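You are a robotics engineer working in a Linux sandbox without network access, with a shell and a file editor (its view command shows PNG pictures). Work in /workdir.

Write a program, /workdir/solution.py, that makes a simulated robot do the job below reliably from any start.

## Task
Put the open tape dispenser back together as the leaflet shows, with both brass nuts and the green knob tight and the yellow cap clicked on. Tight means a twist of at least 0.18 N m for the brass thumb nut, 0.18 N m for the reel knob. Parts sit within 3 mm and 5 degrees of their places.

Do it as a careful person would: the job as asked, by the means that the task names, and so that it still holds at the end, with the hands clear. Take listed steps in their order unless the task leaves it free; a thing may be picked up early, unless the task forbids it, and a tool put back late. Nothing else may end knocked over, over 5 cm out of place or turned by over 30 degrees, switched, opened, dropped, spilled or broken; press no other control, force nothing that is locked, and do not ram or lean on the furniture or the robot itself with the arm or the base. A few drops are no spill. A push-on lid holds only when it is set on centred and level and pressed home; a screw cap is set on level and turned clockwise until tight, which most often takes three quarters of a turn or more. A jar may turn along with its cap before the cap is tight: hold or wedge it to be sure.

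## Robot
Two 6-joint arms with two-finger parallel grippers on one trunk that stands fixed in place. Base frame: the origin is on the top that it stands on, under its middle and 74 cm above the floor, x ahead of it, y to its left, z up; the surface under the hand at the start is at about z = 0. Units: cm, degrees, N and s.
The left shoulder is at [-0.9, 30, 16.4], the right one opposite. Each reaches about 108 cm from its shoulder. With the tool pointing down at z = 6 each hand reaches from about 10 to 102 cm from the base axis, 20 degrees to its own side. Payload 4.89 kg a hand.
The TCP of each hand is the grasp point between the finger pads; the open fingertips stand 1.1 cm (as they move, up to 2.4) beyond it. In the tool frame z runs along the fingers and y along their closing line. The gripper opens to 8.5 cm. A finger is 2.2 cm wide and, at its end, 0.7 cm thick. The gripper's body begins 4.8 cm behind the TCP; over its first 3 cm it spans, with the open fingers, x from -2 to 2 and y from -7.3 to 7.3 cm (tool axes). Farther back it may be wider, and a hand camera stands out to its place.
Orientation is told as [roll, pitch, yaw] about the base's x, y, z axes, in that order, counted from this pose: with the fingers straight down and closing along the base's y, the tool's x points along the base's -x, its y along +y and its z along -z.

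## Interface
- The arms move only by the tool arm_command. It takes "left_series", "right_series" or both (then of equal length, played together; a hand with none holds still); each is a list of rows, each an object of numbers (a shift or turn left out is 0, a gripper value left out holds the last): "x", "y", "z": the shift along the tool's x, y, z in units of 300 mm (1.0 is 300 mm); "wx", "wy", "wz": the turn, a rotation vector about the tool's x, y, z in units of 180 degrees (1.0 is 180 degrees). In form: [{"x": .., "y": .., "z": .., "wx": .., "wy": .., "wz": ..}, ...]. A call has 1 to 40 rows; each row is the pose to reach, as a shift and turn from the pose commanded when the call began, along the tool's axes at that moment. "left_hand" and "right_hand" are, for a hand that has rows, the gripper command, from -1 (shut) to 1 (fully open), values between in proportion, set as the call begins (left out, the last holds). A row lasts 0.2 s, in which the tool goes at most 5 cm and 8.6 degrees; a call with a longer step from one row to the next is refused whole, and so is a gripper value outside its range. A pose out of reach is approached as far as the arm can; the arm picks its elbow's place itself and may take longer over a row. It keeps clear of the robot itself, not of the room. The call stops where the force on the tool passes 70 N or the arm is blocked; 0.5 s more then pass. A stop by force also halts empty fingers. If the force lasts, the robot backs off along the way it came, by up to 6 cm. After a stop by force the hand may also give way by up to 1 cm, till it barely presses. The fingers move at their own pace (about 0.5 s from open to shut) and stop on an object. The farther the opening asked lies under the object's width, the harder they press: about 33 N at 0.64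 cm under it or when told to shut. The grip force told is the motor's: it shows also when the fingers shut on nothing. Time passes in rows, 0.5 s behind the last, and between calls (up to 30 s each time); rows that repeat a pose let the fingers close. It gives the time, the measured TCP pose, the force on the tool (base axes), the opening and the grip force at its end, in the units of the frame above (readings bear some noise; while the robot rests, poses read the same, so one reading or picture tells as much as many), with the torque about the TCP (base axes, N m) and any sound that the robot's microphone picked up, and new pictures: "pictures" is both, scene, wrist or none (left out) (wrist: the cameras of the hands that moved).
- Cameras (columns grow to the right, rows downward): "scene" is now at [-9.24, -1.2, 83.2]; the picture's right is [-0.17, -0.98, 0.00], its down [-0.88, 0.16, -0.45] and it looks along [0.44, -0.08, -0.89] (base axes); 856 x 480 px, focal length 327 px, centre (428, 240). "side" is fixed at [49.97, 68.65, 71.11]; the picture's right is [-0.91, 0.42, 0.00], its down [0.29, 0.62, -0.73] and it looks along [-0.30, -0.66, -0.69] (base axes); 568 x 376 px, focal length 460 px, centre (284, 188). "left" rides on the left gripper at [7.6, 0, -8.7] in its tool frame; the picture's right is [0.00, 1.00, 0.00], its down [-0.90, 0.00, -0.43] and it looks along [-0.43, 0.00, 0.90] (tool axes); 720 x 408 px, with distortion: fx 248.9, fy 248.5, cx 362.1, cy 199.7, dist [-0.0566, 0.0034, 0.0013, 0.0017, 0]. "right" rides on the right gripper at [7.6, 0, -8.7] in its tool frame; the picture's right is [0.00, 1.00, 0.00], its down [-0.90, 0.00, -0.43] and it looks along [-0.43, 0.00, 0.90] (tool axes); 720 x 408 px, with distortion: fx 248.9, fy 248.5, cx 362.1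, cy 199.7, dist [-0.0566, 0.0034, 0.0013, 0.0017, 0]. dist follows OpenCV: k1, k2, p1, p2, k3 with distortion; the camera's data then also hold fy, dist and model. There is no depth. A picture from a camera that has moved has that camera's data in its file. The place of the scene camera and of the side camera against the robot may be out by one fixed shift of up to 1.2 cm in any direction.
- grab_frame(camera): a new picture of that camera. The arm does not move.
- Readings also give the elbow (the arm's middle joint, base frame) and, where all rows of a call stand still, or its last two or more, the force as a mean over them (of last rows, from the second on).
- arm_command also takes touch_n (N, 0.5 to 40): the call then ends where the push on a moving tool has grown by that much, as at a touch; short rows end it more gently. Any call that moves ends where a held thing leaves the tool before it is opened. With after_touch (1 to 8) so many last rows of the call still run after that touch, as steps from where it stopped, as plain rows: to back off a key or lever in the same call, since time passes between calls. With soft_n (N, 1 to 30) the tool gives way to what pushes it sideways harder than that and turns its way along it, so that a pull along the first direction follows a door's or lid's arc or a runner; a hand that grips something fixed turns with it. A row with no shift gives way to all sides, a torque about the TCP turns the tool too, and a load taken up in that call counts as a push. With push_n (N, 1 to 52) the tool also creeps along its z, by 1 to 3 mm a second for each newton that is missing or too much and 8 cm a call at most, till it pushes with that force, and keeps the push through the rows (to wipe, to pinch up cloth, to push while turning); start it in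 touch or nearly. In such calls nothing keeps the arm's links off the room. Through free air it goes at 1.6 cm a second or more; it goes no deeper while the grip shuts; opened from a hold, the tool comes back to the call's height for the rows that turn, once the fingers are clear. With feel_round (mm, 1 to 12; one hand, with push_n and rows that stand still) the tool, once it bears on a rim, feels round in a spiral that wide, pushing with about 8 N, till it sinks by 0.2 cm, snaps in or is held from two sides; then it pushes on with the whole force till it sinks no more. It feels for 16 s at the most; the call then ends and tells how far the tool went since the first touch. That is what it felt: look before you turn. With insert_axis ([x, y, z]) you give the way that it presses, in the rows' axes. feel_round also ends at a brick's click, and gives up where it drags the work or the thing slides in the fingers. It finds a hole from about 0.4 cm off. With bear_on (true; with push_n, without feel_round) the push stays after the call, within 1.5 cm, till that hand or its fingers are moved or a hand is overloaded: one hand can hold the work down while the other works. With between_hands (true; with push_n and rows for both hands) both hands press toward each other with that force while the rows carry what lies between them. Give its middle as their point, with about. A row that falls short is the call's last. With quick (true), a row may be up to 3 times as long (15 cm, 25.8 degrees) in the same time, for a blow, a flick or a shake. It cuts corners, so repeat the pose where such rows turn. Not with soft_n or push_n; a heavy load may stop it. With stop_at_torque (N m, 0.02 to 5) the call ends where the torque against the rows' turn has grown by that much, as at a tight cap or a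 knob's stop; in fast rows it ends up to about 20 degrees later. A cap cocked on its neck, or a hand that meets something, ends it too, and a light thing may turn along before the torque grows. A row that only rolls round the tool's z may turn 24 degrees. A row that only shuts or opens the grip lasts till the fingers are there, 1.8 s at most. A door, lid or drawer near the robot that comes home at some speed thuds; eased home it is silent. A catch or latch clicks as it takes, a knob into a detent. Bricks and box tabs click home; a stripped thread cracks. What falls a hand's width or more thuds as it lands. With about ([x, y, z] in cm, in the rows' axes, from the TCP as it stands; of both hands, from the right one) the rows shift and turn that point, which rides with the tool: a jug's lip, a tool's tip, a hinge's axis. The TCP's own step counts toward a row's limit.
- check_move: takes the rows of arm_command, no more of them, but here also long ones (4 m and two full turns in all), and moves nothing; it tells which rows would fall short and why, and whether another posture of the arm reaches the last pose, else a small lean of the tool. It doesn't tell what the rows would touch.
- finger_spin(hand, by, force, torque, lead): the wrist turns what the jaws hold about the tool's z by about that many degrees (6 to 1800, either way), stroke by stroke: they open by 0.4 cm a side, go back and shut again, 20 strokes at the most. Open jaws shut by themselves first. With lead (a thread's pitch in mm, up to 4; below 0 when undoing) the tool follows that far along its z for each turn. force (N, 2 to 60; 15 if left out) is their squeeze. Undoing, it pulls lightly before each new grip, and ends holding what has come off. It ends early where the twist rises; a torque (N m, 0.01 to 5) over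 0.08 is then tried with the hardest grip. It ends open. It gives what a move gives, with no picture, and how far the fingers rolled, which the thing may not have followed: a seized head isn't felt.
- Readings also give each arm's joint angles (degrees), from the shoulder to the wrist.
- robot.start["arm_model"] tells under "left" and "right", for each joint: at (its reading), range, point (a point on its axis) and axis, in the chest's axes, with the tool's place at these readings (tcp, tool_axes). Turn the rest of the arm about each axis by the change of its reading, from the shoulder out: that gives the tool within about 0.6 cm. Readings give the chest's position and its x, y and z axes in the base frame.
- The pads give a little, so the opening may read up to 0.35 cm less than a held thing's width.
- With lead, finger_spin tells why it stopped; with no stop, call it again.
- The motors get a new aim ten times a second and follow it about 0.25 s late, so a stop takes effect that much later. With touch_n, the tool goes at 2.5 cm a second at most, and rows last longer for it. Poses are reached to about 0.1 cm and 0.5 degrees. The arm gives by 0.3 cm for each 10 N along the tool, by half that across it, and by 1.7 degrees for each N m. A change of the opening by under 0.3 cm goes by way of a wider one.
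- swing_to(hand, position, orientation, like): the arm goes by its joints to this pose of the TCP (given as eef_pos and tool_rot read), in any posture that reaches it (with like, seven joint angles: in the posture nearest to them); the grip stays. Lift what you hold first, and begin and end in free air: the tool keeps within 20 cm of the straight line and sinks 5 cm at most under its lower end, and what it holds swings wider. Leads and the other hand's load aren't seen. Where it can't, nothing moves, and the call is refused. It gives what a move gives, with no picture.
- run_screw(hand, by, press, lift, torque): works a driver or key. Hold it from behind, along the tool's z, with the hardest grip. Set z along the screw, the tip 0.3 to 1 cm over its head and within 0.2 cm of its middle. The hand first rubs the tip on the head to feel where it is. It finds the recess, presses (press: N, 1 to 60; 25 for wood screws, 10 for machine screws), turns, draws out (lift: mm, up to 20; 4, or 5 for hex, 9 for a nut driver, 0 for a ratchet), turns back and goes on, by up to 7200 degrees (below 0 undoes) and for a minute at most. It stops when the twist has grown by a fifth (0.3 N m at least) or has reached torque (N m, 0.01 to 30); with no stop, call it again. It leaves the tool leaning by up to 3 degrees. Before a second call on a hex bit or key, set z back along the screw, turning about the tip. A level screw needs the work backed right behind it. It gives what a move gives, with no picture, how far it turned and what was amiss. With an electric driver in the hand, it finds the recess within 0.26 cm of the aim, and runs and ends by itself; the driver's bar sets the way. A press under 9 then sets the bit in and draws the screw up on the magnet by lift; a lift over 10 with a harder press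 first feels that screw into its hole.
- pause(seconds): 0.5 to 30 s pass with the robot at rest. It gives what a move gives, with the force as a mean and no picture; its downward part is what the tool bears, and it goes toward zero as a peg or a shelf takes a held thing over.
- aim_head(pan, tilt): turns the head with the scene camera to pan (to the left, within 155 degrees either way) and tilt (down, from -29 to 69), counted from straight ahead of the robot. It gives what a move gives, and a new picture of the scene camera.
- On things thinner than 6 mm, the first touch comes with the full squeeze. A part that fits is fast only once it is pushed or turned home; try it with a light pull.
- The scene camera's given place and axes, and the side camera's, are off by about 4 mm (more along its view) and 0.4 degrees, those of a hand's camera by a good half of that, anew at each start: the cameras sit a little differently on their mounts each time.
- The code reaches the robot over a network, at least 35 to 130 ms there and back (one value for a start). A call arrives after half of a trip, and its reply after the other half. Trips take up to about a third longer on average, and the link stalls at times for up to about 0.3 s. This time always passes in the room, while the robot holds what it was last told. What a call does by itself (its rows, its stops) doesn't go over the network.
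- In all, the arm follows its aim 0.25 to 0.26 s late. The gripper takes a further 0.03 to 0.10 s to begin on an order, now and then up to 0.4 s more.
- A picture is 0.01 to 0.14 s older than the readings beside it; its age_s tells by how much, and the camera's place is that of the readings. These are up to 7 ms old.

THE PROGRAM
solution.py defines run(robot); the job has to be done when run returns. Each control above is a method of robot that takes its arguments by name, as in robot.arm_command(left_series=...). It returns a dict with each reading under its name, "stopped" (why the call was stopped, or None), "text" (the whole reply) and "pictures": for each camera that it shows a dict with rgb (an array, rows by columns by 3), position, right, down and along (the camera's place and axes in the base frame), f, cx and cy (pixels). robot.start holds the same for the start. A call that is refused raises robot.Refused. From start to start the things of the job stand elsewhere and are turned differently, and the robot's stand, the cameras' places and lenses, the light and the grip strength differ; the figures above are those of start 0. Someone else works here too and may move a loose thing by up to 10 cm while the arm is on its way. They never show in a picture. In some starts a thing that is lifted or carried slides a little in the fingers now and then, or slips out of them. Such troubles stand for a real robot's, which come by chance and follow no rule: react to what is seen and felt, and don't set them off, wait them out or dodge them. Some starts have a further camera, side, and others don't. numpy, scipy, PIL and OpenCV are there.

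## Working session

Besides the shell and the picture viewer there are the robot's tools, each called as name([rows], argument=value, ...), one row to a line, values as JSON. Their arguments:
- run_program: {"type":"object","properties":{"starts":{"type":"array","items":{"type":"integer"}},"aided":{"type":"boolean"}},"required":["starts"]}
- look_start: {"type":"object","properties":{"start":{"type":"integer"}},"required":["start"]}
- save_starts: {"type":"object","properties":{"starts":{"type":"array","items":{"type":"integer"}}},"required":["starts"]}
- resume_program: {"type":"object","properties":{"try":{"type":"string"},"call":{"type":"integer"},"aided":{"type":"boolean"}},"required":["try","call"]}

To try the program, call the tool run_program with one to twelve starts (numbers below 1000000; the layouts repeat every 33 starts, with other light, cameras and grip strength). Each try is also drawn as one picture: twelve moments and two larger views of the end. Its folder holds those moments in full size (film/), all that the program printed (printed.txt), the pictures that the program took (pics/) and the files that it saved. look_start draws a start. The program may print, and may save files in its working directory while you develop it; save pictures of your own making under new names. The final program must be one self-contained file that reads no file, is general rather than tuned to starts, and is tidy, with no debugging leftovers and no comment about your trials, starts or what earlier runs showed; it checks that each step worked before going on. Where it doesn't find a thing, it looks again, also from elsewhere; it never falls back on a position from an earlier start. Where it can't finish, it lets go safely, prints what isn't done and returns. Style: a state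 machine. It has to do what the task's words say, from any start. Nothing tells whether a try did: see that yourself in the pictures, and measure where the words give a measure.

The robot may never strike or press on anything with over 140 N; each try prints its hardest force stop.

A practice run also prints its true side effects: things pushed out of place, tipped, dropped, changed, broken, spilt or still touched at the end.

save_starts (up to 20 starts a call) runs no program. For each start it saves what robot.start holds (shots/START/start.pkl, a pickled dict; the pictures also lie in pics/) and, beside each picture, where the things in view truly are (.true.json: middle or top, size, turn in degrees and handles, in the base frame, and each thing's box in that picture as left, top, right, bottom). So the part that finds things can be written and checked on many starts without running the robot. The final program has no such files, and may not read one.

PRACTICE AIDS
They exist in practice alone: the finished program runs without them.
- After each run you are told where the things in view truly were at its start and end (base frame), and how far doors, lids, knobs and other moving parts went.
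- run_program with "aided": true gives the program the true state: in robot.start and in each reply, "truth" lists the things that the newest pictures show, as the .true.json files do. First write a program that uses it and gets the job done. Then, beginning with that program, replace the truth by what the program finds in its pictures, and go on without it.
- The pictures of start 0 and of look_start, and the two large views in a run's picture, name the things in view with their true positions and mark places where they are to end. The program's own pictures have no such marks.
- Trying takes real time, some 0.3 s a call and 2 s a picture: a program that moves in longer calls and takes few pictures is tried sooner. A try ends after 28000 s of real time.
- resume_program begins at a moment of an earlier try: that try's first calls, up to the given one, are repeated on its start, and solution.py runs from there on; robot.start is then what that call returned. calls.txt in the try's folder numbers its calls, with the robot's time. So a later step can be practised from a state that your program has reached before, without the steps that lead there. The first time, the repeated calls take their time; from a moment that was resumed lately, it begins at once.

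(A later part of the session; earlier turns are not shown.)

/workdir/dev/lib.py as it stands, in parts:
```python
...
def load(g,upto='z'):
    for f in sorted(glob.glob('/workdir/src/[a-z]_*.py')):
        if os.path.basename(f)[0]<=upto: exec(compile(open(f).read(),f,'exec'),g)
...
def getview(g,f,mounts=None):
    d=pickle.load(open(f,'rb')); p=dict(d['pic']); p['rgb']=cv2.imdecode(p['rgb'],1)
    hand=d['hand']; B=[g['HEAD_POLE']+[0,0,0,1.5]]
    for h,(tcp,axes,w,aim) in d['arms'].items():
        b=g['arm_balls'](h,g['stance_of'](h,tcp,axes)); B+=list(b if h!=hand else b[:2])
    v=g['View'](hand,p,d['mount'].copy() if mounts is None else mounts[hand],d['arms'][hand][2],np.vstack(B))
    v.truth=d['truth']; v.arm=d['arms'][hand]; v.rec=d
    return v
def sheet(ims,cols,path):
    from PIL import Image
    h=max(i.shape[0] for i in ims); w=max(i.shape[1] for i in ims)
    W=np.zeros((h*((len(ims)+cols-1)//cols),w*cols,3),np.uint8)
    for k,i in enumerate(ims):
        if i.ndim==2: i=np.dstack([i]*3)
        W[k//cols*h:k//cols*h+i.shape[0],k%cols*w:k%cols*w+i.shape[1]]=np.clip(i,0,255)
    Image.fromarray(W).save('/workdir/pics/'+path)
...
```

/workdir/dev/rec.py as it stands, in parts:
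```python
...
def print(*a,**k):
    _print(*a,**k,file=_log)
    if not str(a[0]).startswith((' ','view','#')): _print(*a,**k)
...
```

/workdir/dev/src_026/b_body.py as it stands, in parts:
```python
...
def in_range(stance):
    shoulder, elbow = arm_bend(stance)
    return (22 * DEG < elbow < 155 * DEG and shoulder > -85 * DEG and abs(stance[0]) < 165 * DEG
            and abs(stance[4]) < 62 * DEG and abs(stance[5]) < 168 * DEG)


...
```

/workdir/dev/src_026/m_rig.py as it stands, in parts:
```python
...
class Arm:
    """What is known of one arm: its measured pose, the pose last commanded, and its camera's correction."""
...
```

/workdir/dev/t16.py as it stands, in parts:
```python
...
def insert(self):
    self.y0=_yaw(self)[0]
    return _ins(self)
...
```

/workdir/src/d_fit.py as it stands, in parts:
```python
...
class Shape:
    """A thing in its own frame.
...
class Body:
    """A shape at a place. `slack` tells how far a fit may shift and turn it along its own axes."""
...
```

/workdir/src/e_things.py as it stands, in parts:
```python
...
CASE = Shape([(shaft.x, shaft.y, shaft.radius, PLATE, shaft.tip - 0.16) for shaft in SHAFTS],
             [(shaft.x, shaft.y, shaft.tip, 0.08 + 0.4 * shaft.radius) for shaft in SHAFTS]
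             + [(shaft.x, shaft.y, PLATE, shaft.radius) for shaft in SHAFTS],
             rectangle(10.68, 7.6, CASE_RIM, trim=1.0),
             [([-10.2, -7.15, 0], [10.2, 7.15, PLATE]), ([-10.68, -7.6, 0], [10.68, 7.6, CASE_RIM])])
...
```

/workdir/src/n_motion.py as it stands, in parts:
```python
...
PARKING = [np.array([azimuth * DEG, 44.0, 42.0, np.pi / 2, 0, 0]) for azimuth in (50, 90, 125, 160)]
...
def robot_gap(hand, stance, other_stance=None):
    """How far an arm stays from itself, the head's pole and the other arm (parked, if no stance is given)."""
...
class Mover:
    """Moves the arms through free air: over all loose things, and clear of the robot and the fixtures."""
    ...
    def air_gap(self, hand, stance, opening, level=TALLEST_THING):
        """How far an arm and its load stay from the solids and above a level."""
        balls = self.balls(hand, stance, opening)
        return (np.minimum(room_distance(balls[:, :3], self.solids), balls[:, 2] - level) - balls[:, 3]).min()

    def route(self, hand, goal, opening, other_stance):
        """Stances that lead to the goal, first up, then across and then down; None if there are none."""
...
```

```bash
cd /workdir && cat src/e_things.py src/g_find.py
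```

```text
# ---------------------------------------------------------------- the dispenser and its surroundings

def rectangle(half_x, half_y, z, trim=0.0):
    corners = np.array([[half_x, half_y, z], [-half_x, half_y, z], [-half_x, -half_y, z], [half_x, -half_y, z]])
    return [(a + trim * unit(b - a), b - trim * unit(b - a)) for a, b in zip(corners, np.roll(corners, -1, 0))]


def turned(steps, rims):
    """A round shape from its steps (radius, foot, top), the lowest first, and its rims (height, radius)."""
    return Shape([(0, 0, *step) for step in steps], [(0, 0, *rim) for rim in rims])


def tube(radius, height, bore):
    return turned([(radius, 0, height)], itertools.product((0, height), (radius, bore)))


@dataclass(frozen=True, eq=False)
class Kind:
    """One sort of part, standing on its foot."""
    name: str
    shape: Shape
    radius: float
    height: float
    width: float            # between the pads
    hold: float             # height of the fingertips over its foot
    face: tuple             # radius and height of a ring on its plainest upper face
    tone: tuple             # that face's colour, as `tone` gives it
    spread: tuple = (0.45, 0.15, 0.15)
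    rolls: bool = True      # it can come to rest on its side
    one_way: bool = False   # it works only with the right end up
    band: tuple = None      # from and to which height the pads can hold it, if not all over

    @property
    def middle(self):
        return self.height / 2 * UP

    def rise(self, tilt):
        """The height of its middle over its lowest point when it is tilted."""
        radius, ends = self.shape.posts[:, 2:3], self.shape.posts[:, 3:]
        return np.max(radius * np.sin(tilt) + (self.height / 2 - ends) * np.cos(tilt), initial=self.height / 2 * abs(np.cos(tilt)))


BUSH = Kind("bush", tube(0.8, 0.9, 0.43), 0.8, 0.9, 1.6, 0.2, (0.62, 0.9), (4.8, 0.1, -0.5), (0.6, 0.15, 0.3))
PINCH = Kind("pinch roller", tube(1.19, 3.0, 0.43), 1.19, 3.0, 2.4, 1.0, (0.9, 3.0), (4.7, -0.3, 0.38), (0.6, 0.25, 0.2))
FEED = Kind("feed roller", tube(1.16, 3.0, 0.43), 1.16, 3.0, 2.36, 1.0, (0.8, 3.0), (5.3, 0, 0))
SLEEVE = Kind("sleeve", tube(0.77, 4.0, 0.34), 0.77, 4.0, 1.55, 1.6, (0.55, 4.0), (4.2, -0.04, -0.03))
BAR = Kind("bridge bar", Shape([], [(0, y, 0.6, radius) for y, radius in ((-5.6, 0.35), (-1.23, 0.44), (1.23, 0.44), (5.6, 0.35))],
                               rectangle(1.3, 6.8, 0.6, trim=0.2), [([-1.3, -6.8, 0], [1.3, 6.8, 0.6])]),
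           6.9, 0.6, 2.6, -0.2, (0.6, 0.6), (4.7, 1.0, 0.08), (0.45, 0.35, 0.2), rolls=False)
NUT = Kind("thumb nut", turned([(0.68, 0, 0.6), (1.25, 0.6, 1.5)], [(1.5, 1.25), (1.5, 0.35), (0.6, 1.25), (0, 0.68), (0, 0.35)]),
           1.25, 1.5, 2.55, 0.45, (0.8, 1.5), (4.8, 0.17, -0.72), (0.6, 0.17, 0.35), one_way=True, band=(0.6, 1.5))
SPOOL = Kind("guide spool", turned([(1.3, 0, 0.6), (0.85, 0.6, 3.3), (1.3, 3.3, 3.9)], itertools.product((0, 3.9), (1.3, 0.43))),
             1.3, 3.9, 2.6, 0.3, (0.85, 3.9), (5.35, 0, -0.02))
CAP = Kind("cap", turned([(0.8, 0, 1.2), (0.55, 1.2, 1.5)], [(1.2, 0.8), (0, 0.8), (0, 0.39)]),
           0.8, 1.5, 1.6, 0.35, (0.35, 1.5), (4.9, 0.2, -0.98), (0.45, 0.15, 0.25), one_way=True, band=(0, 1.2))
HUB = Kind("reel hub", turned([(1.29, 0, 0.95), (4.58, 0.95, 1.24), (3.75, 1.24, 2.14), (3.53, 2.14, 2.43), (1.29, 2.43, 4.6)],
                              [(4.6, 1.29), (4.6, 0.43), (2.43, 3.53), (1.24, 4.58)]),
           4.58, 4.6, 2.58, 2.75, (3.0, 1.24), (4.33, 0, 0), rolls=False, one_way=True, band=(2.43, 4.6))
ROLL = Kind("tape roll", turned([(5.27, 0, 2.0)], [(2.0, 5.25), (2.0, 3.83), (0, 5.27)]),
            5.27, 2.0, 1.6, 1.2, (4.7, 2.0), (4.8, 1.0, 0.18), (0.45, 0.35, 0.2), rolls=False)
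FLANGE = Kind("reel flange", turned([(4.6, 0, 0.3), (1.95, 0.3, 1.5)], [(1.5, 1.92), (1.5, 1.33), (0.3, 4.6)]),
              4.6, 1.5, 3.94, 0.55, (3.2, 0.3), (4.95, -0.02, 0.03), rolls=False, one_way=True, band=(0.3, 1.5))
KNOB = Kind("reel knob", tube(1.71, 1.6, 0.44), 1.71, 1.6, 3.5, 0.4, (1.1, 1.6), (4.65, -0.75, -0.43), (0.45, 0.3, 0.13),
            one_way=True)


@dataclass(frozen=True)
class Shaft:
    """A shaft or stud, in the frame of the case."""
    name: str
    x: float
    y: float
    radius: float
    tip: float


PLATE, CASE_RIM = 5.0, 4.55
PINCH_SHAFT, FEED_SHAFT = Shaft("pinch shaft", -7.8, 1.23, 0.39, 9.55), Shaft("feed shaft", -7.8, -1.23, 0.39, 9.55)
PINCH_STUD, FEED_STUD = Shaft("pinch-side stud", -7.8, 5.6, 0.29, 10.9), Shaft("feed-side stud", -7.8, -5.6, 0.29, 10.9)
GUIDE, SPINDLE = Shaft("guide shaft", -2.6, -5.0, 0.39, 9.85), Shaft("spindle", 5.0, 1.4, 0.39, 11.1)
SHAFTS = (PINCH_SHAFT, FEED_SHAFT, PINCH_STUD, FEED_STUD, GUIDE, SPINDLE)
ROW = Shaft("row of shafts", -7.8, 0.0, 0.0, 10.9)
CASE = Shape([(shaft.x, shaft.y, shaft.radius, PLATE, shaft.tip - 0.16) for shaft in SHAFTS],
             [(shaft.x, shaft.y, shaft.tip, 0.08 + 0.4 * shaft.radius) for shaft in SHAFTS]
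             + [(shaft.x, shaft.y, PLATE, shaft.radius) for shaft in SHAFTS],
             rectangle(10.68, 7.6, CASE_RIM, trim=1.0),
             [([-10.2, -7.15, 0], [10.2, 7.15, PLATE]), ([-10.68, -7.6, 0], [10.68, 7.6, CASE_RIM])])


@dataclass(frozen=True)
class Step:
    """One step of the leaflet: a part goes down a shaft till its foot is at the height of its seat."""
    kind: Kind
    shaft: Shaft
    seat: float
    pitch_mm: float = 0.0
    thread: float = 0.0     # how much of the way is screwed

    def __str__(self):
        return f"{self.kind.name} on the {self.shaft.name}"


STEPS = (Step(BUSH, PINCH_SHAFT, PLATE), Step(BUSH, FEED_SHAFT, PLATE), Step(PINCH, PINCH_SHAFT, 5.9),
         Step(FEED, FEED_SHAFT, 5.9), Step(SLEEVE, PINCH_STUD, PLATE), Step(SLEEVE, FEED_STUD, PLATE),
         Step(BAR, ROW, 9.0), Step(NUT, PINCH_STUD, 9.6, 1.0, 0.5), Step(NUT, FEED_STUD, 9.6, 1.0, 0.5),
         Step(SPOOL, GUIDE, PLATE), Step(CAP, GUIDE, 8.97), Step(HUB, SPINDLE, PLATE), Step(ROLL, SPINDLE, 6.25),
         Step(FLANGE, SPINDLE, 8.25), Step(KNOB, SPINDLE, 9.7, 1.25, 0.85))

TRAY_TOP, BAR_REST, BIN_TOP = 0.8, 2.0, 13.0
TRAY = Shape([(1.0, y, 0.3, TRAY_TOP, 2.3) for y in (3.0, 8.6)], [], rectangle(10.0, 12.5, TRAY_TOP, trim=0.5),
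             [([-10, -12.5, 0], [10, 12.5, TRAY_TOP])] + [([4.9, y - 0.5, 0], [8.7, y + 0.5, BAR_REST]) for y in (-3.4, 3.4)])
LEAFLET_RISE = np.array([np.cos(54 * DEG), 0, np.sin(54 * DEG)])
LEAFLET = Shape([], [], [([0, y, 0], [0, y + 14, 0]) for y in (-21, -7, 7)]
                + [([0, y, 0], [0, y, 0] + 20 * LEAFLET_RISE) for y in (-21, 21)],
                [([x, -21, 0], [20, 21, z]) for x, _, z in np.arange(0.3, 33.5, 1.0)[:, None] * LEAFLET_RISE]
                + [([20, -150, 0], [40, 150, 150])])


# ---------------------------------------------------------------- finding things

FLAT_SLACK = (1, 1, 0, 0, 0, 0.1)
RING = heading(np.arange(12) * 30 * DEG)
NUT_ON_ITS_EDGE = 46 * DEG


def find_flat(shape, level, plan, views, yaws, count, flips=(0.0,), others=()):
    """The best place for a shape that stands on the bench and has straight edges at a known height."""
    score, yaw = plan.match(shape, level, yaws)
    bodies = [Body(shape, [*GRID[cell], 0], turn((yaw[cell] + flip) * UP), FLAT_SLACK)
              for cell in peaks(score, 1.5, count) for flip in flips]
    for body in bodies:
        adjust([body], views, (6, 4, 2.5, 1.5), others)
    return max(bodies, key=lambda body: likeness(body, views, others))


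def find_case(shape, views):
    return find_flat(shape, CASE_RIM, Plan(views, CASE_RIM), views, np.arange(0, 180, 3) * DEG, 4, (0.0, np.pi))


def find_fixtures(views, case):
    """The tray, the leaflet with the wall behind it, and the blue bin if there is one."""
    plan, yaws = Plan(views, TRAY_TOP / 2), np.arange(-21, 22, 1.5) * DEG
    fixtures = [find_flat(TRAY, TRAY_TOP, plan, views, yaws, 3, others=[case]),
                find_flat(LEAFLET, 0, plan, views, yaws, 10, others=[case])]
    red, green, blue = np.moveaxis(plan.colour, -1, 0)
    bulk = ndimage.binary_opening((blue > 1.5 * red) & (blue > 1.15 * green), np.ones((17, 17)))
    if bulk.any():
        low, high = GRID[bulk].min(0) - 1.5, GRID[bulk].max(0) + 1.5
        fixtures.append(Body(Shape(blocks=[([*low, 0], [*np.where(high > GRID[-1, -1], high + 15, high), BIN_TOP])]), np.zeros(3)))
    return fixtures


def tone(colour):
    """Brightness, red against green and blue against green, as logarithms."""
    red, green, blue = np.moveaxis(np.log(colour + 12), -1, 0)
    return np.stack([(red + green + blue) / 3, red - green, blue - green], -1)


def colour_fit(kind, colour, leeway=1.0):
    """From 1 for the colour of this kind of part down to 0."""
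    return 1 / (1 + (((tone(colour) - kind.tone) / kind.spread) ** 2).sum(-1) ** 2 / (5 * leeway ** 4))


class Part(Body):
    """A part at a place."""

    def __init__(self, kind, centre, axes=np.eye(3)):
        super().__init__(kind.shape, centre - axes @ kind.middle, axes, (1, 1, 0, 0, 0, 0.1 * (kind is BAR)))
        self.kind, self.score = kind, 0.0
        if self.tipped:
            lying = abs(self.tilt - np.pi / 2) < DEG
            self.slack = np.array([0, 1, 1, 0.2, 0, 0] if lying else [0.15, 0.15, 0.15, 0.03, 0.05, 0])

    @classmethod
    def resting(cls, kind, place, floor, yaw=0.0, tilt=0.0):
        return cls(kind, np.array([*place[:2], floor + kind.rise(tilt)]), turn(yaw * UP) @ turn([0, tilt, 0]))

    def reversed(self):
        part = Part(self.kind, self.centre, self.axes * [-1, 1, -1])
        part.score = self.score
        return part

    @property
    def centre(self):
        return self.world(self.kind.middle)

    @property
    def tilt(self):
        return np.arccos(np.clip(self.axes[2, 2], -1, 1))

    @property
    def upright(self):
        return self.tilt < 8 * DEG

    @property
    def tipped(self):
        return 8 * DEG < self.tilt < 172 * DEG

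    @property
    def lengthwise(self):
        return self.axes[:, 1 if self.kind is BAR else 2]

    def rate(self, views, others):
        """Notes and returns how much the pictures look like this part, by its edges and its colour."""
        radius, height = self.kind.face
        ring = self.world(radius * RING + height * UP)
        if self.tilt > 120 * DEG:
            ring = self.world(0.7 * self.kind.radius * RING)
        elif self.tilt > 60 * DEG:
            ring = self.centre + 0.4 * RING + 0.7 * self.kind.radius * UP
        colours = [np.zeros((0, 3))]
        for view in views:
            pixels = view.project(ring)
            hidden = np.any([body.hides(ring, view.place) for body in others], axis=0)
            colours.append(view.sample(pixels)[view.sees(pixels) & ~hidden])
        colours = np.vstack(colours)
        fit = colour_fit(self.kind, np.median(colours, axis=0), 1.3 if self.tipped else 1.0) if len(colours) else 0.0
        self.score = likeness(self, views, others) - 0.4 * (1 - fit)
        return self.score


class Scene:
    """Where the case, the fixtures and the loose parts are."""

    def __init__(self):
        self.case, self.fixtures, self.parts = None, [], []

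    def replace(self, old, *new):
        self.parts = [part for part in self.parts if part is not old] + list(new)

    def bodies(self, near, reach, without=None):
        """The case, the fixtures, and the loose parts near a place."""
        return [self.case, *self.fixtures] + [part for part in self.parts if part is not without
                                              and np.linalg.norm((part.centre - near)[:2]) < reach + part.kind.radius]

    def seated(self, step, yaw=0.0, foot=None):
        """The part of a step on its shaft, with its foot at its seat or at another height."""
        place = [step.shaft.x, step.shaft.y, step.seat if foot is None else foot]
        return Part(step.kind, self.case.world(place + step.kind.middle), self.case.axes @ turn(yaw * UP))

    def on_shaft(self, step, views):
        """The part of a step at that height on its shaft at which the views show it best."""
        parts = [self.seated(step, 0, foot) for foot in np.arange(step.seat - 0.1, step.shaft.tip + 0.2, 0.1)]
        part = max(parts, key=lambda part: likeness(part, views, [self.case]) - 0.08 * (part.origin[2] > step.seat + 0.25))
        part.rate(views, [self.case])
        return part

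    def add_to_case(self, step):
        self.case.shape = self.case.shape.joined(step.kind.shape, np.array([step.shaft.x, step.shaft.y, step.seat]))

    def floor(self, places):
        """The height of the bench, the tray or the case's plate at these places."""
        points = np.concatenate([places[..., :2], np.zeros_like(places[..., :1])], -1)
        on_tray, on_case = ((np.abs(body.local(points)[..., :2]) < body.shape.blocks[0, 1, :2]).all(-1)
                            for body in (self.fixtures[0], self.case))
        return np.where(on_case, PLATE, np.where(on_tray, TRAY_TOP, 0.0))

    def stances(self, kind, place, yaw):
        """The ways in which a part could rest at a place, the likelier ones first."""
        floor, yaws = float(self.floor(place)), np.arange(12) * 30 * DEG
        if kind is BAR:
            yield [Part.resting(kind, place, foot, yaw) for foot in {floor, BAR_REST if floor == TRAY_TOP else floor}]
            return
        yield [Part.resting(kind, place, foot, 0, tilt) for foot in set(self.floor(place + 0.8 * RING[:, :2]))
               for tilt in (0, np.pi)[:1 + (kind in (NUT, CAP))]]
        if kind.rolls:
            tray = self.fixtures[0]
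            local = tray.local(np.array([*place, 0]))[:2]
            beyond = np.abs(local) - tray.shape.blocks[0, 1, :2]
            if -0.3 < beyond.max() < max(kind.radius, kind.height / 2) + 0.5:
                outward = tray.axes[:, beyond.argmax()] * np.sign(local[beyond.argmax()])
                away = np.arctan2(outward[1], outward[0])
                if kind.height < 2:
                    leans = [(away, tilt * DEG) for tilt in (22, 32, 42, 52) if 2 * kind.radius * np.sin(tilt * DEG) > TRAY_TOP]
                else:
                    leans = [(away + change * DEG, 76 * DEG) for change in range(120, 241, 20)]
                yield [Part.resting(kind, place, 0, *lean) for lean in leans]
            yield [Part.resting(kind, place, floor, each, np.pi / 2) for each in (yaws if kind in (NUT, CAP) else yaws / 2)]
            if kind is NUT:
                yield [Part.resting(kind, place, floor, each, NUT_ON_ITS_EDGE) for each in yaws]

    def recognise(self, kind, place, yaw, views, reach=0.6, enough=0.62):
        """The part of this kind, in whatever stance, that the views show best near a place, or well enough."""
        views = [view for view in views if np.linalg.norm(view.place[:2] - place) < 1.3 * view.place[2]]
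        others, found = [self.case], []
        for guesses in self.stances(kind, place, yaw):
            scores = [snap(guess, views, level_shifts(reach, 0.15), others) for guess in guesses]
            for index in np.argsort(scores)[-3:]:
                adjust([guesses[index]], views, (2.5, 1.5, 1.5), others)
                guesses[index].rate(views, others)
                found.append(guesses[index])
            if max(part.score for part in found) > enough:
                break
        return self.likeliest(found, views)

    def likeliest(self, parts, views):
        return max(parts, key=lambda part: exactness(part, views, [self.case]) + 0.3 * part.score)

    def measure(self, part, view):
        """The part, in the same stance, at the place nearby at which a close view shows it."""
        seen = Part(part.kind, part.centre, part.axes)
        seen.slack *= np.abs(np.r_[part.axes[2], 1 - np.abs(part.axes[2])]) < 0.5
        snap(seen, [view], level_shifts(0.6, 0.1), [self.case])
        adjust([seen], [view], (3, 2, 1.5, 1.5), [self.case])
        seen.rate([view], [self.case])
        return seen

    def find_parts(self, kinds, views):
        """Finds one loose part for each entry of `kinds`, as far as the views show them."""
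        floor = self.floor(GRID)
        above = np.dstack([GRID, floor + 0.3]).reshape(-1, 3)
        solid = [self.case, *self.fixtures[1:]]
        free = np.concatenate([room_distance(row, solid, 0.3) for row in np.split(above, len(GRID))]).reshape(floor.shape) > 0.25
        plan_at = functools.lru_cache(maxsize=None)(lambda level: Plan(views, floor + level))
        candidates = []
        for kind in dict.fromkeys(kinds):
            radius, height = kind.face
            outlines = [(kind.shape, height, height, radius, np.arange(0, 180, 5) * DEG if kind is BAR else (0.0,))]
            if kind.rolls:
                side = Shape(lines=rectangle(kind.height / 2, kind.radius, 0))
                outlines.append((side, 0, kind.radius, 0.4, np.arange(0, 180, 20) * DEG))
            places = []
            for shape, level, lift, radius, yaws in outlines:
                plan = plan_at(min((0.8, 1.5, 2.0, 3.0, 4.0), key=lambda each: abs(each - lift)))
                score, yaw = plan.match(shape, level, yaws)
                score = (score + 0.05) * mean_over(colour_fit(kind, plan.colour, 1.2), radius * RING) * free
                places += [(GRID[cell], yaw[cell]) for cell in peaks(score, 1.0, kinds.count(kind) + 2)
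                           if all(np.linalg.norm(GRID[cell] - place) > 0.6 for place, _ in places)]
            candidates += [self.recognise(kind, place, yaw, views) for place, yaw in places]
        self.candidates = candidates  #DEV
        self.parts, wanted = [], list(kinds)
        for part in sorted(candidates, key=lambda part: -part.score - 0.04 * min(part.kind.radius, 5)):
            if part.score > 0.25 and part.kind in wanted and not any(overlap(part, found) for found in self.parts):
                self.parts.append(part)
                wanted.remove(part.kind)


def overlap(a, b):
    return any(one.kind is not ROLL and one.distance(two.centre[None] + [0, 0, 1] * np.arange(-2, 3)[:, None]).min() < 0.3
               for one, two in ((a, b), (b, a)))


def room_distance(points, bodies, limit=10.0):
    """The distance of each point from the nearest of these bodies."""
    return np.min([body.distance(points, limit) for body in bodies] + [np.full(len(points), 99.0)], axis=0)
```

```bash
cd /workdir && cat dev/lib.py; grep -n -B6 "No way" runs/029_start26/log.txt | cut -c1-200 | head -40; grep -n -B4 -A3 "left the fingers" runs/029_start26/log.txt | cut -c1-250; cat src/b_body.py
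```

```text
import glob,os
def load(g,upto='z'):
    for f in sorted(glob.glob('/workdir/src/[a-z]_*.py')):
        if os.path.basename(f)[0]<=upto: exec(compile(open(f).read(),f,'exec'),g)
import pickle, cv2, numpy as np
np.set_printoptions(suppress=True,precision=3,linewidth=200)
def getview(g,f,mounts=None):
    d=pickle.load(open(f,'rb')); p=dict(d['pic']); p['rgb']=cv2.imdecode(p['rgb'],1)
    hand=d['hand']; B=[g['HEAD_POLE']+[0,0,0,1.5]]
    for h,(tcp,axes,w,aim) in d['arms'].items():
        b=g['arm_balls'](h,g['stance_of'](h,tcp,axes)); B+=list(b if h!=hand else b[:2])
    v=g['View'](hand,p,d['mount'].copy() if mounts is None else mounts[hand],d['arms'][hand][2],np.vstack(B))
    v.truth=d['truth']; v.arm=d['arms'][hand]; v.rec=d
    return v
def sheet(ims,cols,path):
    from PIL import Image
    h=max(i.shape[0] for i in ims); w=max(i.shape[1] for i in ims)
    W=np.zeros((h*((len(ims)+cols-1)//cols),w*cols,3),np.uint8)
    for k,i in enumerate(ims):
        if i.ndim==2: i=np.dstack([i]*3)
        W[k//cols*h:k//cols*h+i.shape[0],k%cols*w:k%cols*w+i.shape[1]]=np.clip(i,0,255)
    Image.fromarray(W).save('/workdir/pics/'+path)
def overlay(v,bodies,ctr=None,w=300,h=220,z=2.6,others=(),col=(255,0,0)):
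    c=np.array([360,200]) if ctr is None else v.project(np.array(ctr,float)); x0=int(np.clip(c[0]-w/2,0,720-w)); y0=int(np.clip(c[1]-h/2,0,408-h))
    im=cv2.resize(v.rgb[y0:y0+h,x0:x0+w],None,fx=z,fy=z,interpolation=cv2.INTER_CUBIC)
    for b in bodies:
        for p in (b.edges(v,others)[1]-[x0,y0]+.5)*z-.5: cv2.circle(im,tuple(int(k) for k in np.rint(p)),1,col,-1)
    return im
KEY={'bush':'bush','nut':'nut','bar':'bar','spool':'spool','case':'case','sleeve':'sleeve','flange':'flange','hub':'hub','knob':'knob','cap':'cap','roll':'roll'}
def kind_of(name):
    w=name.split()
    return 'feed' if 'feed' in w else 'pinch' if 'pinch' in w else KEY.get(w[-1])
def truth_of(views):
    out={}
    for v in views:
        for t in v.truth or []:
            k=kind_of(t['name'])
            if k and abs(t['centre'][1])<64 and not any(k==o[0] and np.linalg.norm(np.subtract(o[1],t['centre']))<.6 for o in out): out[(k,tuple(t['centre']))]=dict(t,kind=k)
    return list(out.values())
def survey(g,run):
    F=sorted(glob.glob('/workdir/runs/%s/v*.pkl'%run))[:18]; M={h:np.zeros(6) for h in g['HANDS']}
    V=[getview(g,f,M) for f in F]; c=g['find_case'](g['CASE'],V[:10]); fx=g['find_fixtures'](V[:10],c)
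    for h in g['HANDS']: g['adjust']([c],[v for v in V[10:] if v.hand==h],(12,8,5,3,2,1.5,1.5),calibrate=[h])
    return V,c,fx
def cached(g,run):
    p='/workdir/runs/%s/cache.pkl'%run
    if not os.path.exists(p):
        V,c,fx=survey(g,run); pickle.dump(dict(M={v.hand:v.mount for v in V},B=[(b.origin,b.axes,b.shape.blocks) for b in [c]+fx]),open(p,'wb'))
    d=pickle.load(open(p,'rb')); V=[getview(g,f,d['M']) for f in sorted(glob.glob('/workdir/runs/%s/v*.pkl'%run))[:18]]
    B=[g['Body'](g[n] if n else g['Shape'](blocks=bl),o,a,g['FLAT_SLACK']) for n,(o,a,bl) in zip(('CASE','TRAY','LEAFLET',None),d['B'])]
    return V,B[0],B[1:]

def short(k): return kind_of(k.name)
def scene(g,run):
    V,c,fx=cached(g,run); S=g['Scene'](); S.case,S.fixtures=c,fx; p='/workdir/runs/%s/parts.pkl'%run; K={short(s.kind):s.kind for s in g['STEPS']}
    if not os.path.exists(p):
        S.find_parts([s.kind for s in g['STEPS']],V[:10]); pickle.dump([(short(q.kind),q.centre,q.axes) for q in S.parts],open(p,'wb'))
    S.parts=[g['Part'](K[k],c_,a) for k,c_,a in pickle.load(open(p,'rb'))]
    return S,V
483-  1109.1 r n2 {'right_hand': -0.06} -> [17.99 -9.38  6.97] [-0.3, 0.1, 4.7] F[ 0.5 -0.1  0.1] T[ 0.01  0.01 -0.01] w4.01 g0 
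484-  1111.6 r n2 {'touch_n': 5} -> [18.   -9.37  2.67] [-0.3, 0.1, 4.7] F[ 0.3 -0.4 -0.1] T[-0.01 -0.02  0.01] w4.01 g0 
485-  1113.2 r n4 {'right_hand': -1.0} -> [18.   -9.37  2.68] [-0.3, 0.0, 4.7] F[-0.3 -0.4 -0.7] T[ 0.01 -0.01  0.01] w2.56 g34 
486-view 87 right true [18.1, -9.4, 2.0] tilt 0 off(tool) [-0.1  -0.02 -0.05]
487-# grip [ 0.03  0.   -0.  ] 0.3 0.58
488-## 325 1113 ALIGN guide spool on the guide shaft
489:No way in align: no free way
490-## 325 1113 SET_DOWN guide spool on the guide shaft
491-  1120.7 r n15 {} -> [16.04  8.01  4.08] [0.0, 0.2, 59.8] F[ 0.3 -0.3  0.1] T[0.   0.   0.04] w2.51 g34 
492-  1123.0 r n8 {'touch_n': 3} -> [16.09  8.1   2.68] [0.0, 0.2, 59.7] F[ 0.6 -0.2  0.8] T[0.04 0.02 0.01] w2.51 g33 ["stopped in row 8 (right hand): the force on the tool changed by as much as was 
493-  1124.6 r n4 {'right_hand': -0.06} -> [16.09  8.1   2.67] [0.0, 0.2, 59.7] F[0.4 0.3 0. ] T[ 0.   -0.03  0.01] w4.04 g0 
494-  1126.2 r n5 {} -> [16.02  8.09 15.88] [0.0, 0.2, 59.7] F[-0.8 -0.1 -0.1] T[-0.01  0.    0.01] w4.04 g0 
495-## 329 1126 APPROACH guide spool on the guide shaft
496:No way in approach: no free way
--
549-  1257.7 r n2 {'right_hand': -0.29} -> [ 35.01 -17.68   4.4 ] [0.2, 0.2, 65.3] F[-0.3  0.6  0.1] T[ 0.    0.03 -0.01] w2.95 g0 
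550-  1259.1 r n2 {'touch_n': 5} -> [ 35.07 -17.75   2.84] [0.2, 0.2, 65.3] F[-0.2  0.1  0.5] T[ 0.01 -0.02  0.  ] w2.95 g0 
551-  1260.7 r n4 {'right_hand': -1.0} -> [ 35.04 -17.8    2.84] [0.2, 0.2, 65.3] F[-0.1  0.2 -0.7] T[-0.01  0.    0.02] w1.57 g34 
552-view 99 right true [35.1, -17.7, 0.7] tilt 0 off(tool) [-0.11 -0.02  0.05]
553-# grip [-0.03  0.01 -0.  ] 0.2 0.41
554-## 365 1261 ALIGN cap on the guide shaft
555:No way in align: no free way
--
568-  1281.7 r n2 {'touch_n': 5} -> [ 37.91 -20.01   2.83] [0.1, -0.2, 19.7] F[-0.4 -0.7  0.7] T[ 0.02  0.01 -0.03] w3.05 g0 
569-  1282.7 r n2 {'touch_n': 5} -> [ 38.01 -20.01   2.73] [0.1, -0.2, 19.7] F[0.4 0.5 0.1] T[0.02 0.01 0.02] w3.05 g0 
570-  1284.3 r n4 {'right_hand': -1.0} -> [ 38.01 -20.01   2.74] [0.1, -0.2, 19.7] F[0.1 0.7 0. ] T[0. 0. 0.] w1.58 g34 
571-view 101 right true [38.0, -20.0, 0.7] tilt 0 off(tool) [-0.04  0.01  0.05]
572-# grip [-0.03  0.    0.  ] 0.1 0.47
573-## 377 1284 ALIGN cap on the guide shaft
574:No way in align: no free way
--
693-  1466.1 r n2 {'right_hand': -0.29} -> [ 54.81 -42.72   5.04] [0.2, 0.0, 34.9] F[-0.1  0.1 -0.2] T[-0.01  0.    0.  ] w3.00 g0 
694-  1467.5 r n2 {'touch_n': 5} -> [ 54.84 -42.68   3.63] [0.2, 0.0, 34.9] F[ 0.8  0.  -0.5] T[ 0.02  0.02 -0.02] w3.00 g0 
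695-  1469.1 r n4 {'right_hand': -1.0} -> [ 54.86 -42.69   3.66] [0.1, 0.0, 34.9] F[-0.1  0.6 -0.4] T[-0.01 -0.01  0.01] w1.56 g34 
696-view 129 right true [57.4, -46.3, 1.0] tilt 0 off(tool) [-0.04  0.17  0.  ]
697-# grip [-0.    0.17 -0.  ] 0.1 0.74
698-## 457 1469 ALIGN tape roll on the spindle
699:No way in align: no free way
--
710-  1485.5 r n2 {'right_hand': -0.29} -> [ 40.81 -27.49   5.  ] [-0.2, 0.1, -10.3] F[-0.1 -0.2  0.2] T[ 0.04 -0.01  0.02] w2.98 g0 
819-## 529 1603 ALIGN tape roll on the spindle
820-No way in align: no free way
821-## 529 1603 SET_DOWN tape roll on the spindle
822-  1609.2 r n10 {} -> [ 39.88 -27.57  12.87] [0.0, 0.4, 0.2] F[ 0.1 -0.5 -0.7] T[0.04 0.01 0.03] w0.00 g25 ['stopped in row 8 (right hand): the held thing left the tool; the commanded pose is now the measured one']
823:The tape roll left the fingers.
824-  1610.8 r n4 {'right_hand': -0.29} -> [ 39.88 -27.57  12.87] [0.0, 0.4, 0.2] F[ 0.1  0.1 -0.7] T[-0.03  0.02  0.03] w2.99 g0 
825-  1612.0 r n3 {} -> [ 39.95 -27.57  15.89] [0.0, 0.4, 0.2] F[ 0.2  0.7 -0.3] T[-0.01 -0.01  0.  ] w2.99 g0 
826-## 532 1612 SURVEY tape roll on the spindle
# ---------------------------------------------------------------- the robot's shape

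HANDS = ("left", "right")
MIRROR = {"left": np.array([1.0, 1, 1]), "right": np.array([1.0, -1, 1])}
POINTING_DOWN = np.diag([-1.0, 1, -1])
SHOULDER = np.array([6.0, 42.0, 16.4])
UPPER_ARM, FOREARM, WRIST_OFFSET, WRIST_LINK, WRIST_TO_TCP = 42.5, 39.2, 13.35, 10.0, 24.2
FULL_OPENING = 8.5
CAMERA_PLACE = np.array([7.6, 0.0, -8.7])


def other(hand):
    return HANDS[1 - HANDS.index(hand)]


def tool_axes(yaw, tilt=0.0):
    """Tool axes; a positive tilt leans the fingers away from the camera's side."""
    return turn(yaw * UP) @ turn([0, -tilt, 0]) @ POINTING_DOWN


def fingertip(opening):
    """How far the fingertips stand beyond the TCP."""
    return np.sqrt(5.75 ** 2 - (opening / 2 - 0.57) ** 2) - 3.3


def stance_of(hand, tcp, axes):
    """Arm coordinates of a pose: azimuth, reach and height of the wrist, and three wrist angles."""
    x, z = axes[:, 0] * MIRROR[hand], axes[:, 2] * MIRROR[hand]
    wrist = tcp * MIRROR[hand] - WRIST_TO_TCP * z - SHOULDER
    reach = np.sqrt(max(wrist[0] ** 2 + wrist[1] ** 2 - WRIST_OFFSET ** 2, 1.0))
    azimuth = np.arctan2(wrist[1], wrist[0]) + np.arctan2(WRIST_OFFSET, reach)
    ahead, aside = heading(azimuth), heading(azimuth + np.pi / 2)
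    pitch = np.pi / 2 - np.arctan2(z @ ahead, -z[2])
    link = np.sin(pitch) * ahead + np.cos(pitch) * UP
    roll = np.arctan2(np.cross(z, link) @ x, -link @ x)
    return np.array([azimuth, reach, wrist[2], pitch, np.arcsin(np.clip(z @ aside, -1, 1)), roll])


def pose_of(hand, stance):
    azimuth, reach, height, pitch, lean, roll = stance
    ahead, aside = heading(azimuth), heading(azimuth + np.pi / 2)
    link = np.sin(pitch) * ahead + np.cos(pitch) * UP
    z = np.cos(lean) * (np.cos(pitch) * ahead - np.sin(pitch) * UP) + np.sin(lean) * aside
    x = np.sin(roll) * np.cross(z, link) - np.cos(roll) * link
    tcp = SHOULDER + reach * ahead - WRIST_OFFSET * aside + height * UP + WRIST_TO_TCP * z
    x, z = x * MIRROR[hand], z * MIRROR[hand]
    return tcp * MIRROR[hand], np.stack([x, np.cross(z, x), z], 1)


def arm_bend(stance):
    """Shoulder and elbow angles of a stance."""
    _, reach, height, pitch = stance[:4]
    out, up = reach - WRIST_LINK * np.sin(pitch), height - WRIST_LINK * np.cos(pitch)
    cosine = (out ** 2 + up ** 2 - UPPER_ARM ** 2 - FOREARM ** 2) / (2 * UPPER_ARM * FOREARM)
    elbow = np.arccos(np.clip(cosine, -1, 1))
    return np.arctan2(out, up) - np.arctan2(FOREARM * np.sin(elbow), UPPER_ARM + FOREARM * np.cos(elbow)), elbow


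def in_range(stance):
    shoulder, elbow = arm_bend(stance)
    return (22 * DEG < elbow < 155 * DEG and shoulder > -85 * DEG and abs(stance[0]) < 165 * DEG
            and abs(stance[4]) < 62 * DEG and abs(stance[5]) < 168 * DEG)


def rod(a, b, radius, count):
    """A row of balls (x, y, z, radius) from a to b."""
    a, b = np.array([[*a, radius], [*b, radius]])
    return a + (b - a) * (np.arange(count) / (count - 1))[:, None]


HAND_BALLS = np.array([[0, 0, 0.8, 1.7], [0, 1.8, -2, 2.2], [0, -1.8, -2, 2.2], [0, 3.8, -5.5, 2.8],
                       [0, -3.8, -5.5, 2.8], [0, 0, -9, 4.6], [0, 0, -14, 4.2], [0, 0, -19, 4.0],
                       [8.0, 0, -9.8, 3.0], [-4.2, 0, -8.8, 2.4]])
HEAD_POLE = np.vstack([[[0, 0, 1.5, 3.4], [0, 0, 4.6, 3.4]], rod([-9, 0, 9], [-1, 0, 9], 2.5, 4),
                       rod([-2, 0, 10], [-19, 0, 85], 1.6, 26)])


def arm_balls(hand, stance):
    """Balls that cover an arm, in three groups: foot and upper arm, forearm, wrist and hand."""
    azimuth, reach, height, pitch = stance[:4]
    ahead, aside = heading(azimuth), heading(azimuth + np.pi / 2)
    shoulder = arm_bend(stance)[0]
    elbow = SHOULDER + UPPER_ARM * (np.sin(shoulder) * ahead + np.cos(shoulder) * UP)
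    wrist = SHOULDER + reach * ahead + height * UP
    knuckle = wrist - WRIST_LINK * (np.sin(pitch) * ahead + np.cos(pitch) * UP)
    upper = np.vstack([[[*SHOULDER[:2], 0, 7.8]], rod(SHOULDER - 11 * UP, SHOULDER + 2 * UP, 6.4, 4),
                       rod(SHOULDER - 5 * aside, SHOULDER - 15.5 * aside, 6.6, 4),
                       rod(SHOULDER - 13.8 * aside, elbow - 13.8 * aside, 5.4, 10),
                       rod(elbow - 15.5 * aside, elbow - 2 * aside, 6.6, 4)])
    fore = np.vstack([rod(elbow - 0.7 * aside, knuckle - 0.7 * aside, 4.4, 10),
                      rod(knuckle + 2 * aside, knuckle - 9 * aside, 4.4, 4)])
    lower = rod(knuckle - WRIST_OFFSET * aside, wrist - WRIST_OFFSET * aside, 4.6, 3)
    for group in (upper, fore, lower):
        group[:, :3] *= MIRROR[hand]
    tcp, axes = pose_of(hand, stance)
    gripper = np.column_stack([tcp + HAND_BALLS[:, :3] @ axes.T, HAND_BALLS[:, 3]])
    return upper, fore, np.vstack([lower, gripper])


def gap(a, b):
    """The least distance between two sets of balls."""
    return (cdist(a[:, :3], b[:, :3]) - a[:, 3:] - b[:, 3]).min()


def gripper_boxes(opening):
    """Boxes (low corner, high corner) in tool axes that cover the fingers, then the rest of the hand."""
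    inner, tip = opening / 2, fingertip(opening)
    finger = [([-1.1, inner, tip - 3.8], [1.1, inner + 0.75, tip]),
              ([-1.1, inner, tip - 3.8], [1.1, inner + 1.1, tip - 1.7]),
              ([-1.3, inner, tip - 4.5], [1.3, inner + 1.9, tip - 3.3]),
              ([-1.3, inner, tip - 6.0], [1.3, inner + 3.1, tip - 4.0]),
              ([-2.0, inner, tip - 6.0], [2.0, inner + 1.4, tip - 3.9]),
              ([-2.0, min(inner, 2.0), -9.3], [2.0, max(6.3, inner + 3.1), tip - 6.0])]
    boxes = finger + [([lo[0], -hi[1], lo[2]], [hi[0], -lo[1], hi[2]]) for lo, hi in finger]
    boxes += [([-3.8, -3.8, -20], [3.8, 3.8, -6.3]), ([-5.8, -2.2, -11], [-3.8, 2.2, -6.8]),
              ([3.8, -2.2, -12.5], [10.2, 2.2, -7.6])]
    return np.array(boxes, float)
```

```bash
cd /workdir && cat > dev/r1.py <<'EOF'
import sys; sys.path.insert(0,'/workdir/dev')
from lib import *
load(globals())
def state(run,s,v):
    d=pickle.load(open('/workdir/runs/%s/s%04d.pkl'%(run,s),'rb')); w=pickle.load(open('/workdir/runs/%s/v%03d.pkl'%(run,v),'rb'))
    class A:
        def __init__(s,h,t): s.hand=h; s.tcp,s.axes,s.opening,s.aim=t
        stance=Arm.stance
    class R: arms={h:A(h,t) for h,t in w['arms'].items()}
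    case=Body(CASE,*d['case']); fx=[Body(Shape(blocks=b),o,a) for o,a,b in d['fx']]
    return d,Mover(R,[case,*fx]),case,fx
if __name__=='__main__':
    d,M,case,fx=state('029_start26',325,87)
    for f in fx: print(f.origin,np.degrees(np.arctan2(f.axes[1,0],f.axes[0,0])),len(f.shape.blocks))
    for h,a in M.rig.arms.items():
        print(h,a.tcp,a.stance,robot_gap(h,a.stance),[ (z,round(M.air_gap(h,a.stance+[0,0,z,0,0,0],4),1), in_range(a.stance+[0,0,z,0,0,0])) for z in (0,1.4,6,12,19)])
    L=M.rig.arms['left']; Rr=M.rig.arms['right']
    print('gap',robot_gap('left',L.stance,Rr.stance))
    for p in PARKING: print(bool(M.route('left',p,L.opening,Rr.stance)),M.air_gap('left',p,4),robot_gap('left',p,Rr.stance))
EOF
python dev/r1.py; sed -n 470,483p runs/029_start26/log.txt | cut -c1-150
```

```text
[33.832 21.958  0.   ] 0.0326699028882035 3
[ 51.123 -20.407   0.   ] 13.239306374233955 35
[0. 0. 0.] 0.0 1
left [39.66  1.2  15.88] [-0.625 50.917 23.701  1.562 -0.002  0.429] 15.254340448144598 [(0, np.float64(2.0), np.True_), (1.4, np.float64(3.4), np.True_), (6, np.float64(7.2), np.True_), (12, np.float64(7.5), np.True_), (19, np.float64(7.7), np.True_)]
right [18.   -9.37  2.68] [-0.823 32.117 10.463  1.571  0.     0.739] 9.86640728429073 [(0, np.float64(-11.2), np.True_), (1.4, np.float64(-9.8), np.True_), (6, np.float64(-5.2), np.True_), (12, np.float64(0.8), np.True_), (19, np.float64(7.8), np.True_)]
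gap 10.785561782527529
False 0.6265724146426792 14.58332844238076
False 7.634584462661118 14.583328442380756
False 20.3 14.58332844238076
False 20.3 14.583328442380752
thumb nut g? seat 4 z 9.6 0.1:12 0.14:12 0.18:18 0.22:21 0.26:22 0.3:30 0.35:35 0.4:37!: 4
  1100.2 l n4 {'left_hand': -0.07} -> [39.65  1.23 12.69] [-0.2, -0.4, -11.3] F[ 0.   0.3 -0.8] T[ 0.   -0.01  0.  ] w3.95 g0 
  1101.4 l n3 {} -> [39.66  1.24 15.88] [-0.2, -0.4, -11.3] F[-0.2  0.  -1. ] T[0.01 0.   0.01] w3.95 g0 
## 318 1101 CHECK thumb nut on the feed-side stud
view 85 left true [39.7, 1.3, 10.3] tilt 0 off(tool) [-9.1  -8.12 -8.66]
# case [-0.15  0.3   0.  ] 1.88 0.53
# check 1 9.5 9.6 0.58
## 319 1101 CHOOSE guide spool on the guide shaft
## 319 1101 APPROACH guide spool on the guide shaft
  1107.9 r n21 {'right_hand': 0.32} -> [18.02 -9.48  8.47] [-0.3, 0.1, 4.7] F[0.5 0.1 0.2] T[-0.01  0.    0.01] w5.56 g0 
view 86 right true [18.1, -9.3, 2.0] tilt 0 off(tool) [-0.03  0.15 -0.05]
# approach True [18.   -9.39  1.95] [-0.09  0.06  0.  ] 0.71
## 321 1108 GRASP guide spool on the guide shaft
  1109.1 r n2 {'right_hand': -0.06} -> [17.99 -9.38  6.97] [-0.3, 0.1, 4.7] F[ 0.5 -0.1  0.1] T[ 0.01  0.01 -0.01] w4.01 g0 
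```

```bash
cd /workdir && cat > dev/r2.py <<'EOF'
import sys; sys.path.insert(0,'/workdir/dev')
from lib import *
for run in sorted(glob.glob('/workdir/runs/02[4-9]_*')):
    S=sorted(glob.glob(run+'/s*.pkl')); out=[]
    for f in S:
        d=pickle.load(open(f,'rb'))
        if d['fx']:
            o,a,b=d['fx'][1]; t='[%.0f %.0f %.0f°]'%(o[0],o[1],np.degrees(np.arctan2(a[1,0],a[0,0])))
            if not out or out[-1]!=t: out.append(t)
    tr=None
    for f in sorted(glob.glob(run+'/v*.pkl'))[:10]:
        for t in pickle.load(open(f,'rb'))['truth'] or []:
            if 'leaflet' in t['name']: tr=t['centre'],t['yaw']
    print(os.path.basename(run),tr,' '.join(out)[:150])
EOF
python dev/r2.py; python - <<'EOF'
import sys; sys.path.insert(0,'/workdir/dev')
from lib import *
load(globals())
V=[getview(globals(),'/workdir/runs/029_start26/v%03d.pkl'%i) for i in (1,2,3,6,7,8)]
sheet([cv2.resize(v.rgb,None,fx=.7,fy=.7) for v in V],3,'a.png')
EOF
```

```text
024_start0 None [55 -16 -1°] [55 -15 -1°] [55 -16 -0°] [55 -16 -1°]
024_start10 None [55 5 -0°]
024_start2 None [48 2 2°]
025_start10 None 
026_start0 None [55 -16 -1°]
026_start11 None [55 -1 -2°]
026_start17 ([63.2, 16.3, 13.3], -88.0) [54 16 2°] [54 15 2°] [54 16 2°] [54 15 2°] [54 16 2°]
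026_start18 None [53 -1 5°] [53 -0 5°] [54 -1 5°] [53 -0 5°] [53 -1 5°] [54 -1 5°]
026_start19 ([54.2, 5.0, 13.3], -90.0) [45 5 -0°] [45 5 0°] [45 5 -0°] [45 5 0°] [45 5 -0°] [45 5 0°]
026_start21 None [55 -5 1°] [56 -5 0°] [56 -5 1°]
026_start26 None [53 4 2°] [52 -21 12°] [52 -20 12°]
026_start3 None [55 3 1°]
026_start30 None [55 -9 -2°]
026_start5 None [55 5 0°]
026_start7 ([64.3, -11.7, 13.3], -87.0) [55 -12 3°]
026_start9 None [54 7 1°]
027_start17 ([63.2, 16.3, 13.3], -88.0) [54 16 2°]
027_start18 None [53 -1 5°]
027_start19 ([54.2, 5.0, 13.3], -90.0) [45 5 0°]
027_start21 None [55 -5 1°]
027_start26 None [53 4 2°] [51 -20 12°]
027_start30 None [55 -9 -2°]
028_start17 ([63.2, 16.3, 13.3], -88.0) [54 16 2°]
028_start18 None [53 -1 5°]
028_start26 None [53 4 2°]
029_start18 None [53 -1 5°] [54 -1 5°] [53 -1 5°] [54 -1 5°] [53 -0 5°] [54 -1 5°] [53 -1 5°]
029_start19 ([54.2, 5.0, 13.3], -90.0) [45 5 0°] [45 5 -0°]
029_start26 None [53 4 2°] [51 -20 13°]
```

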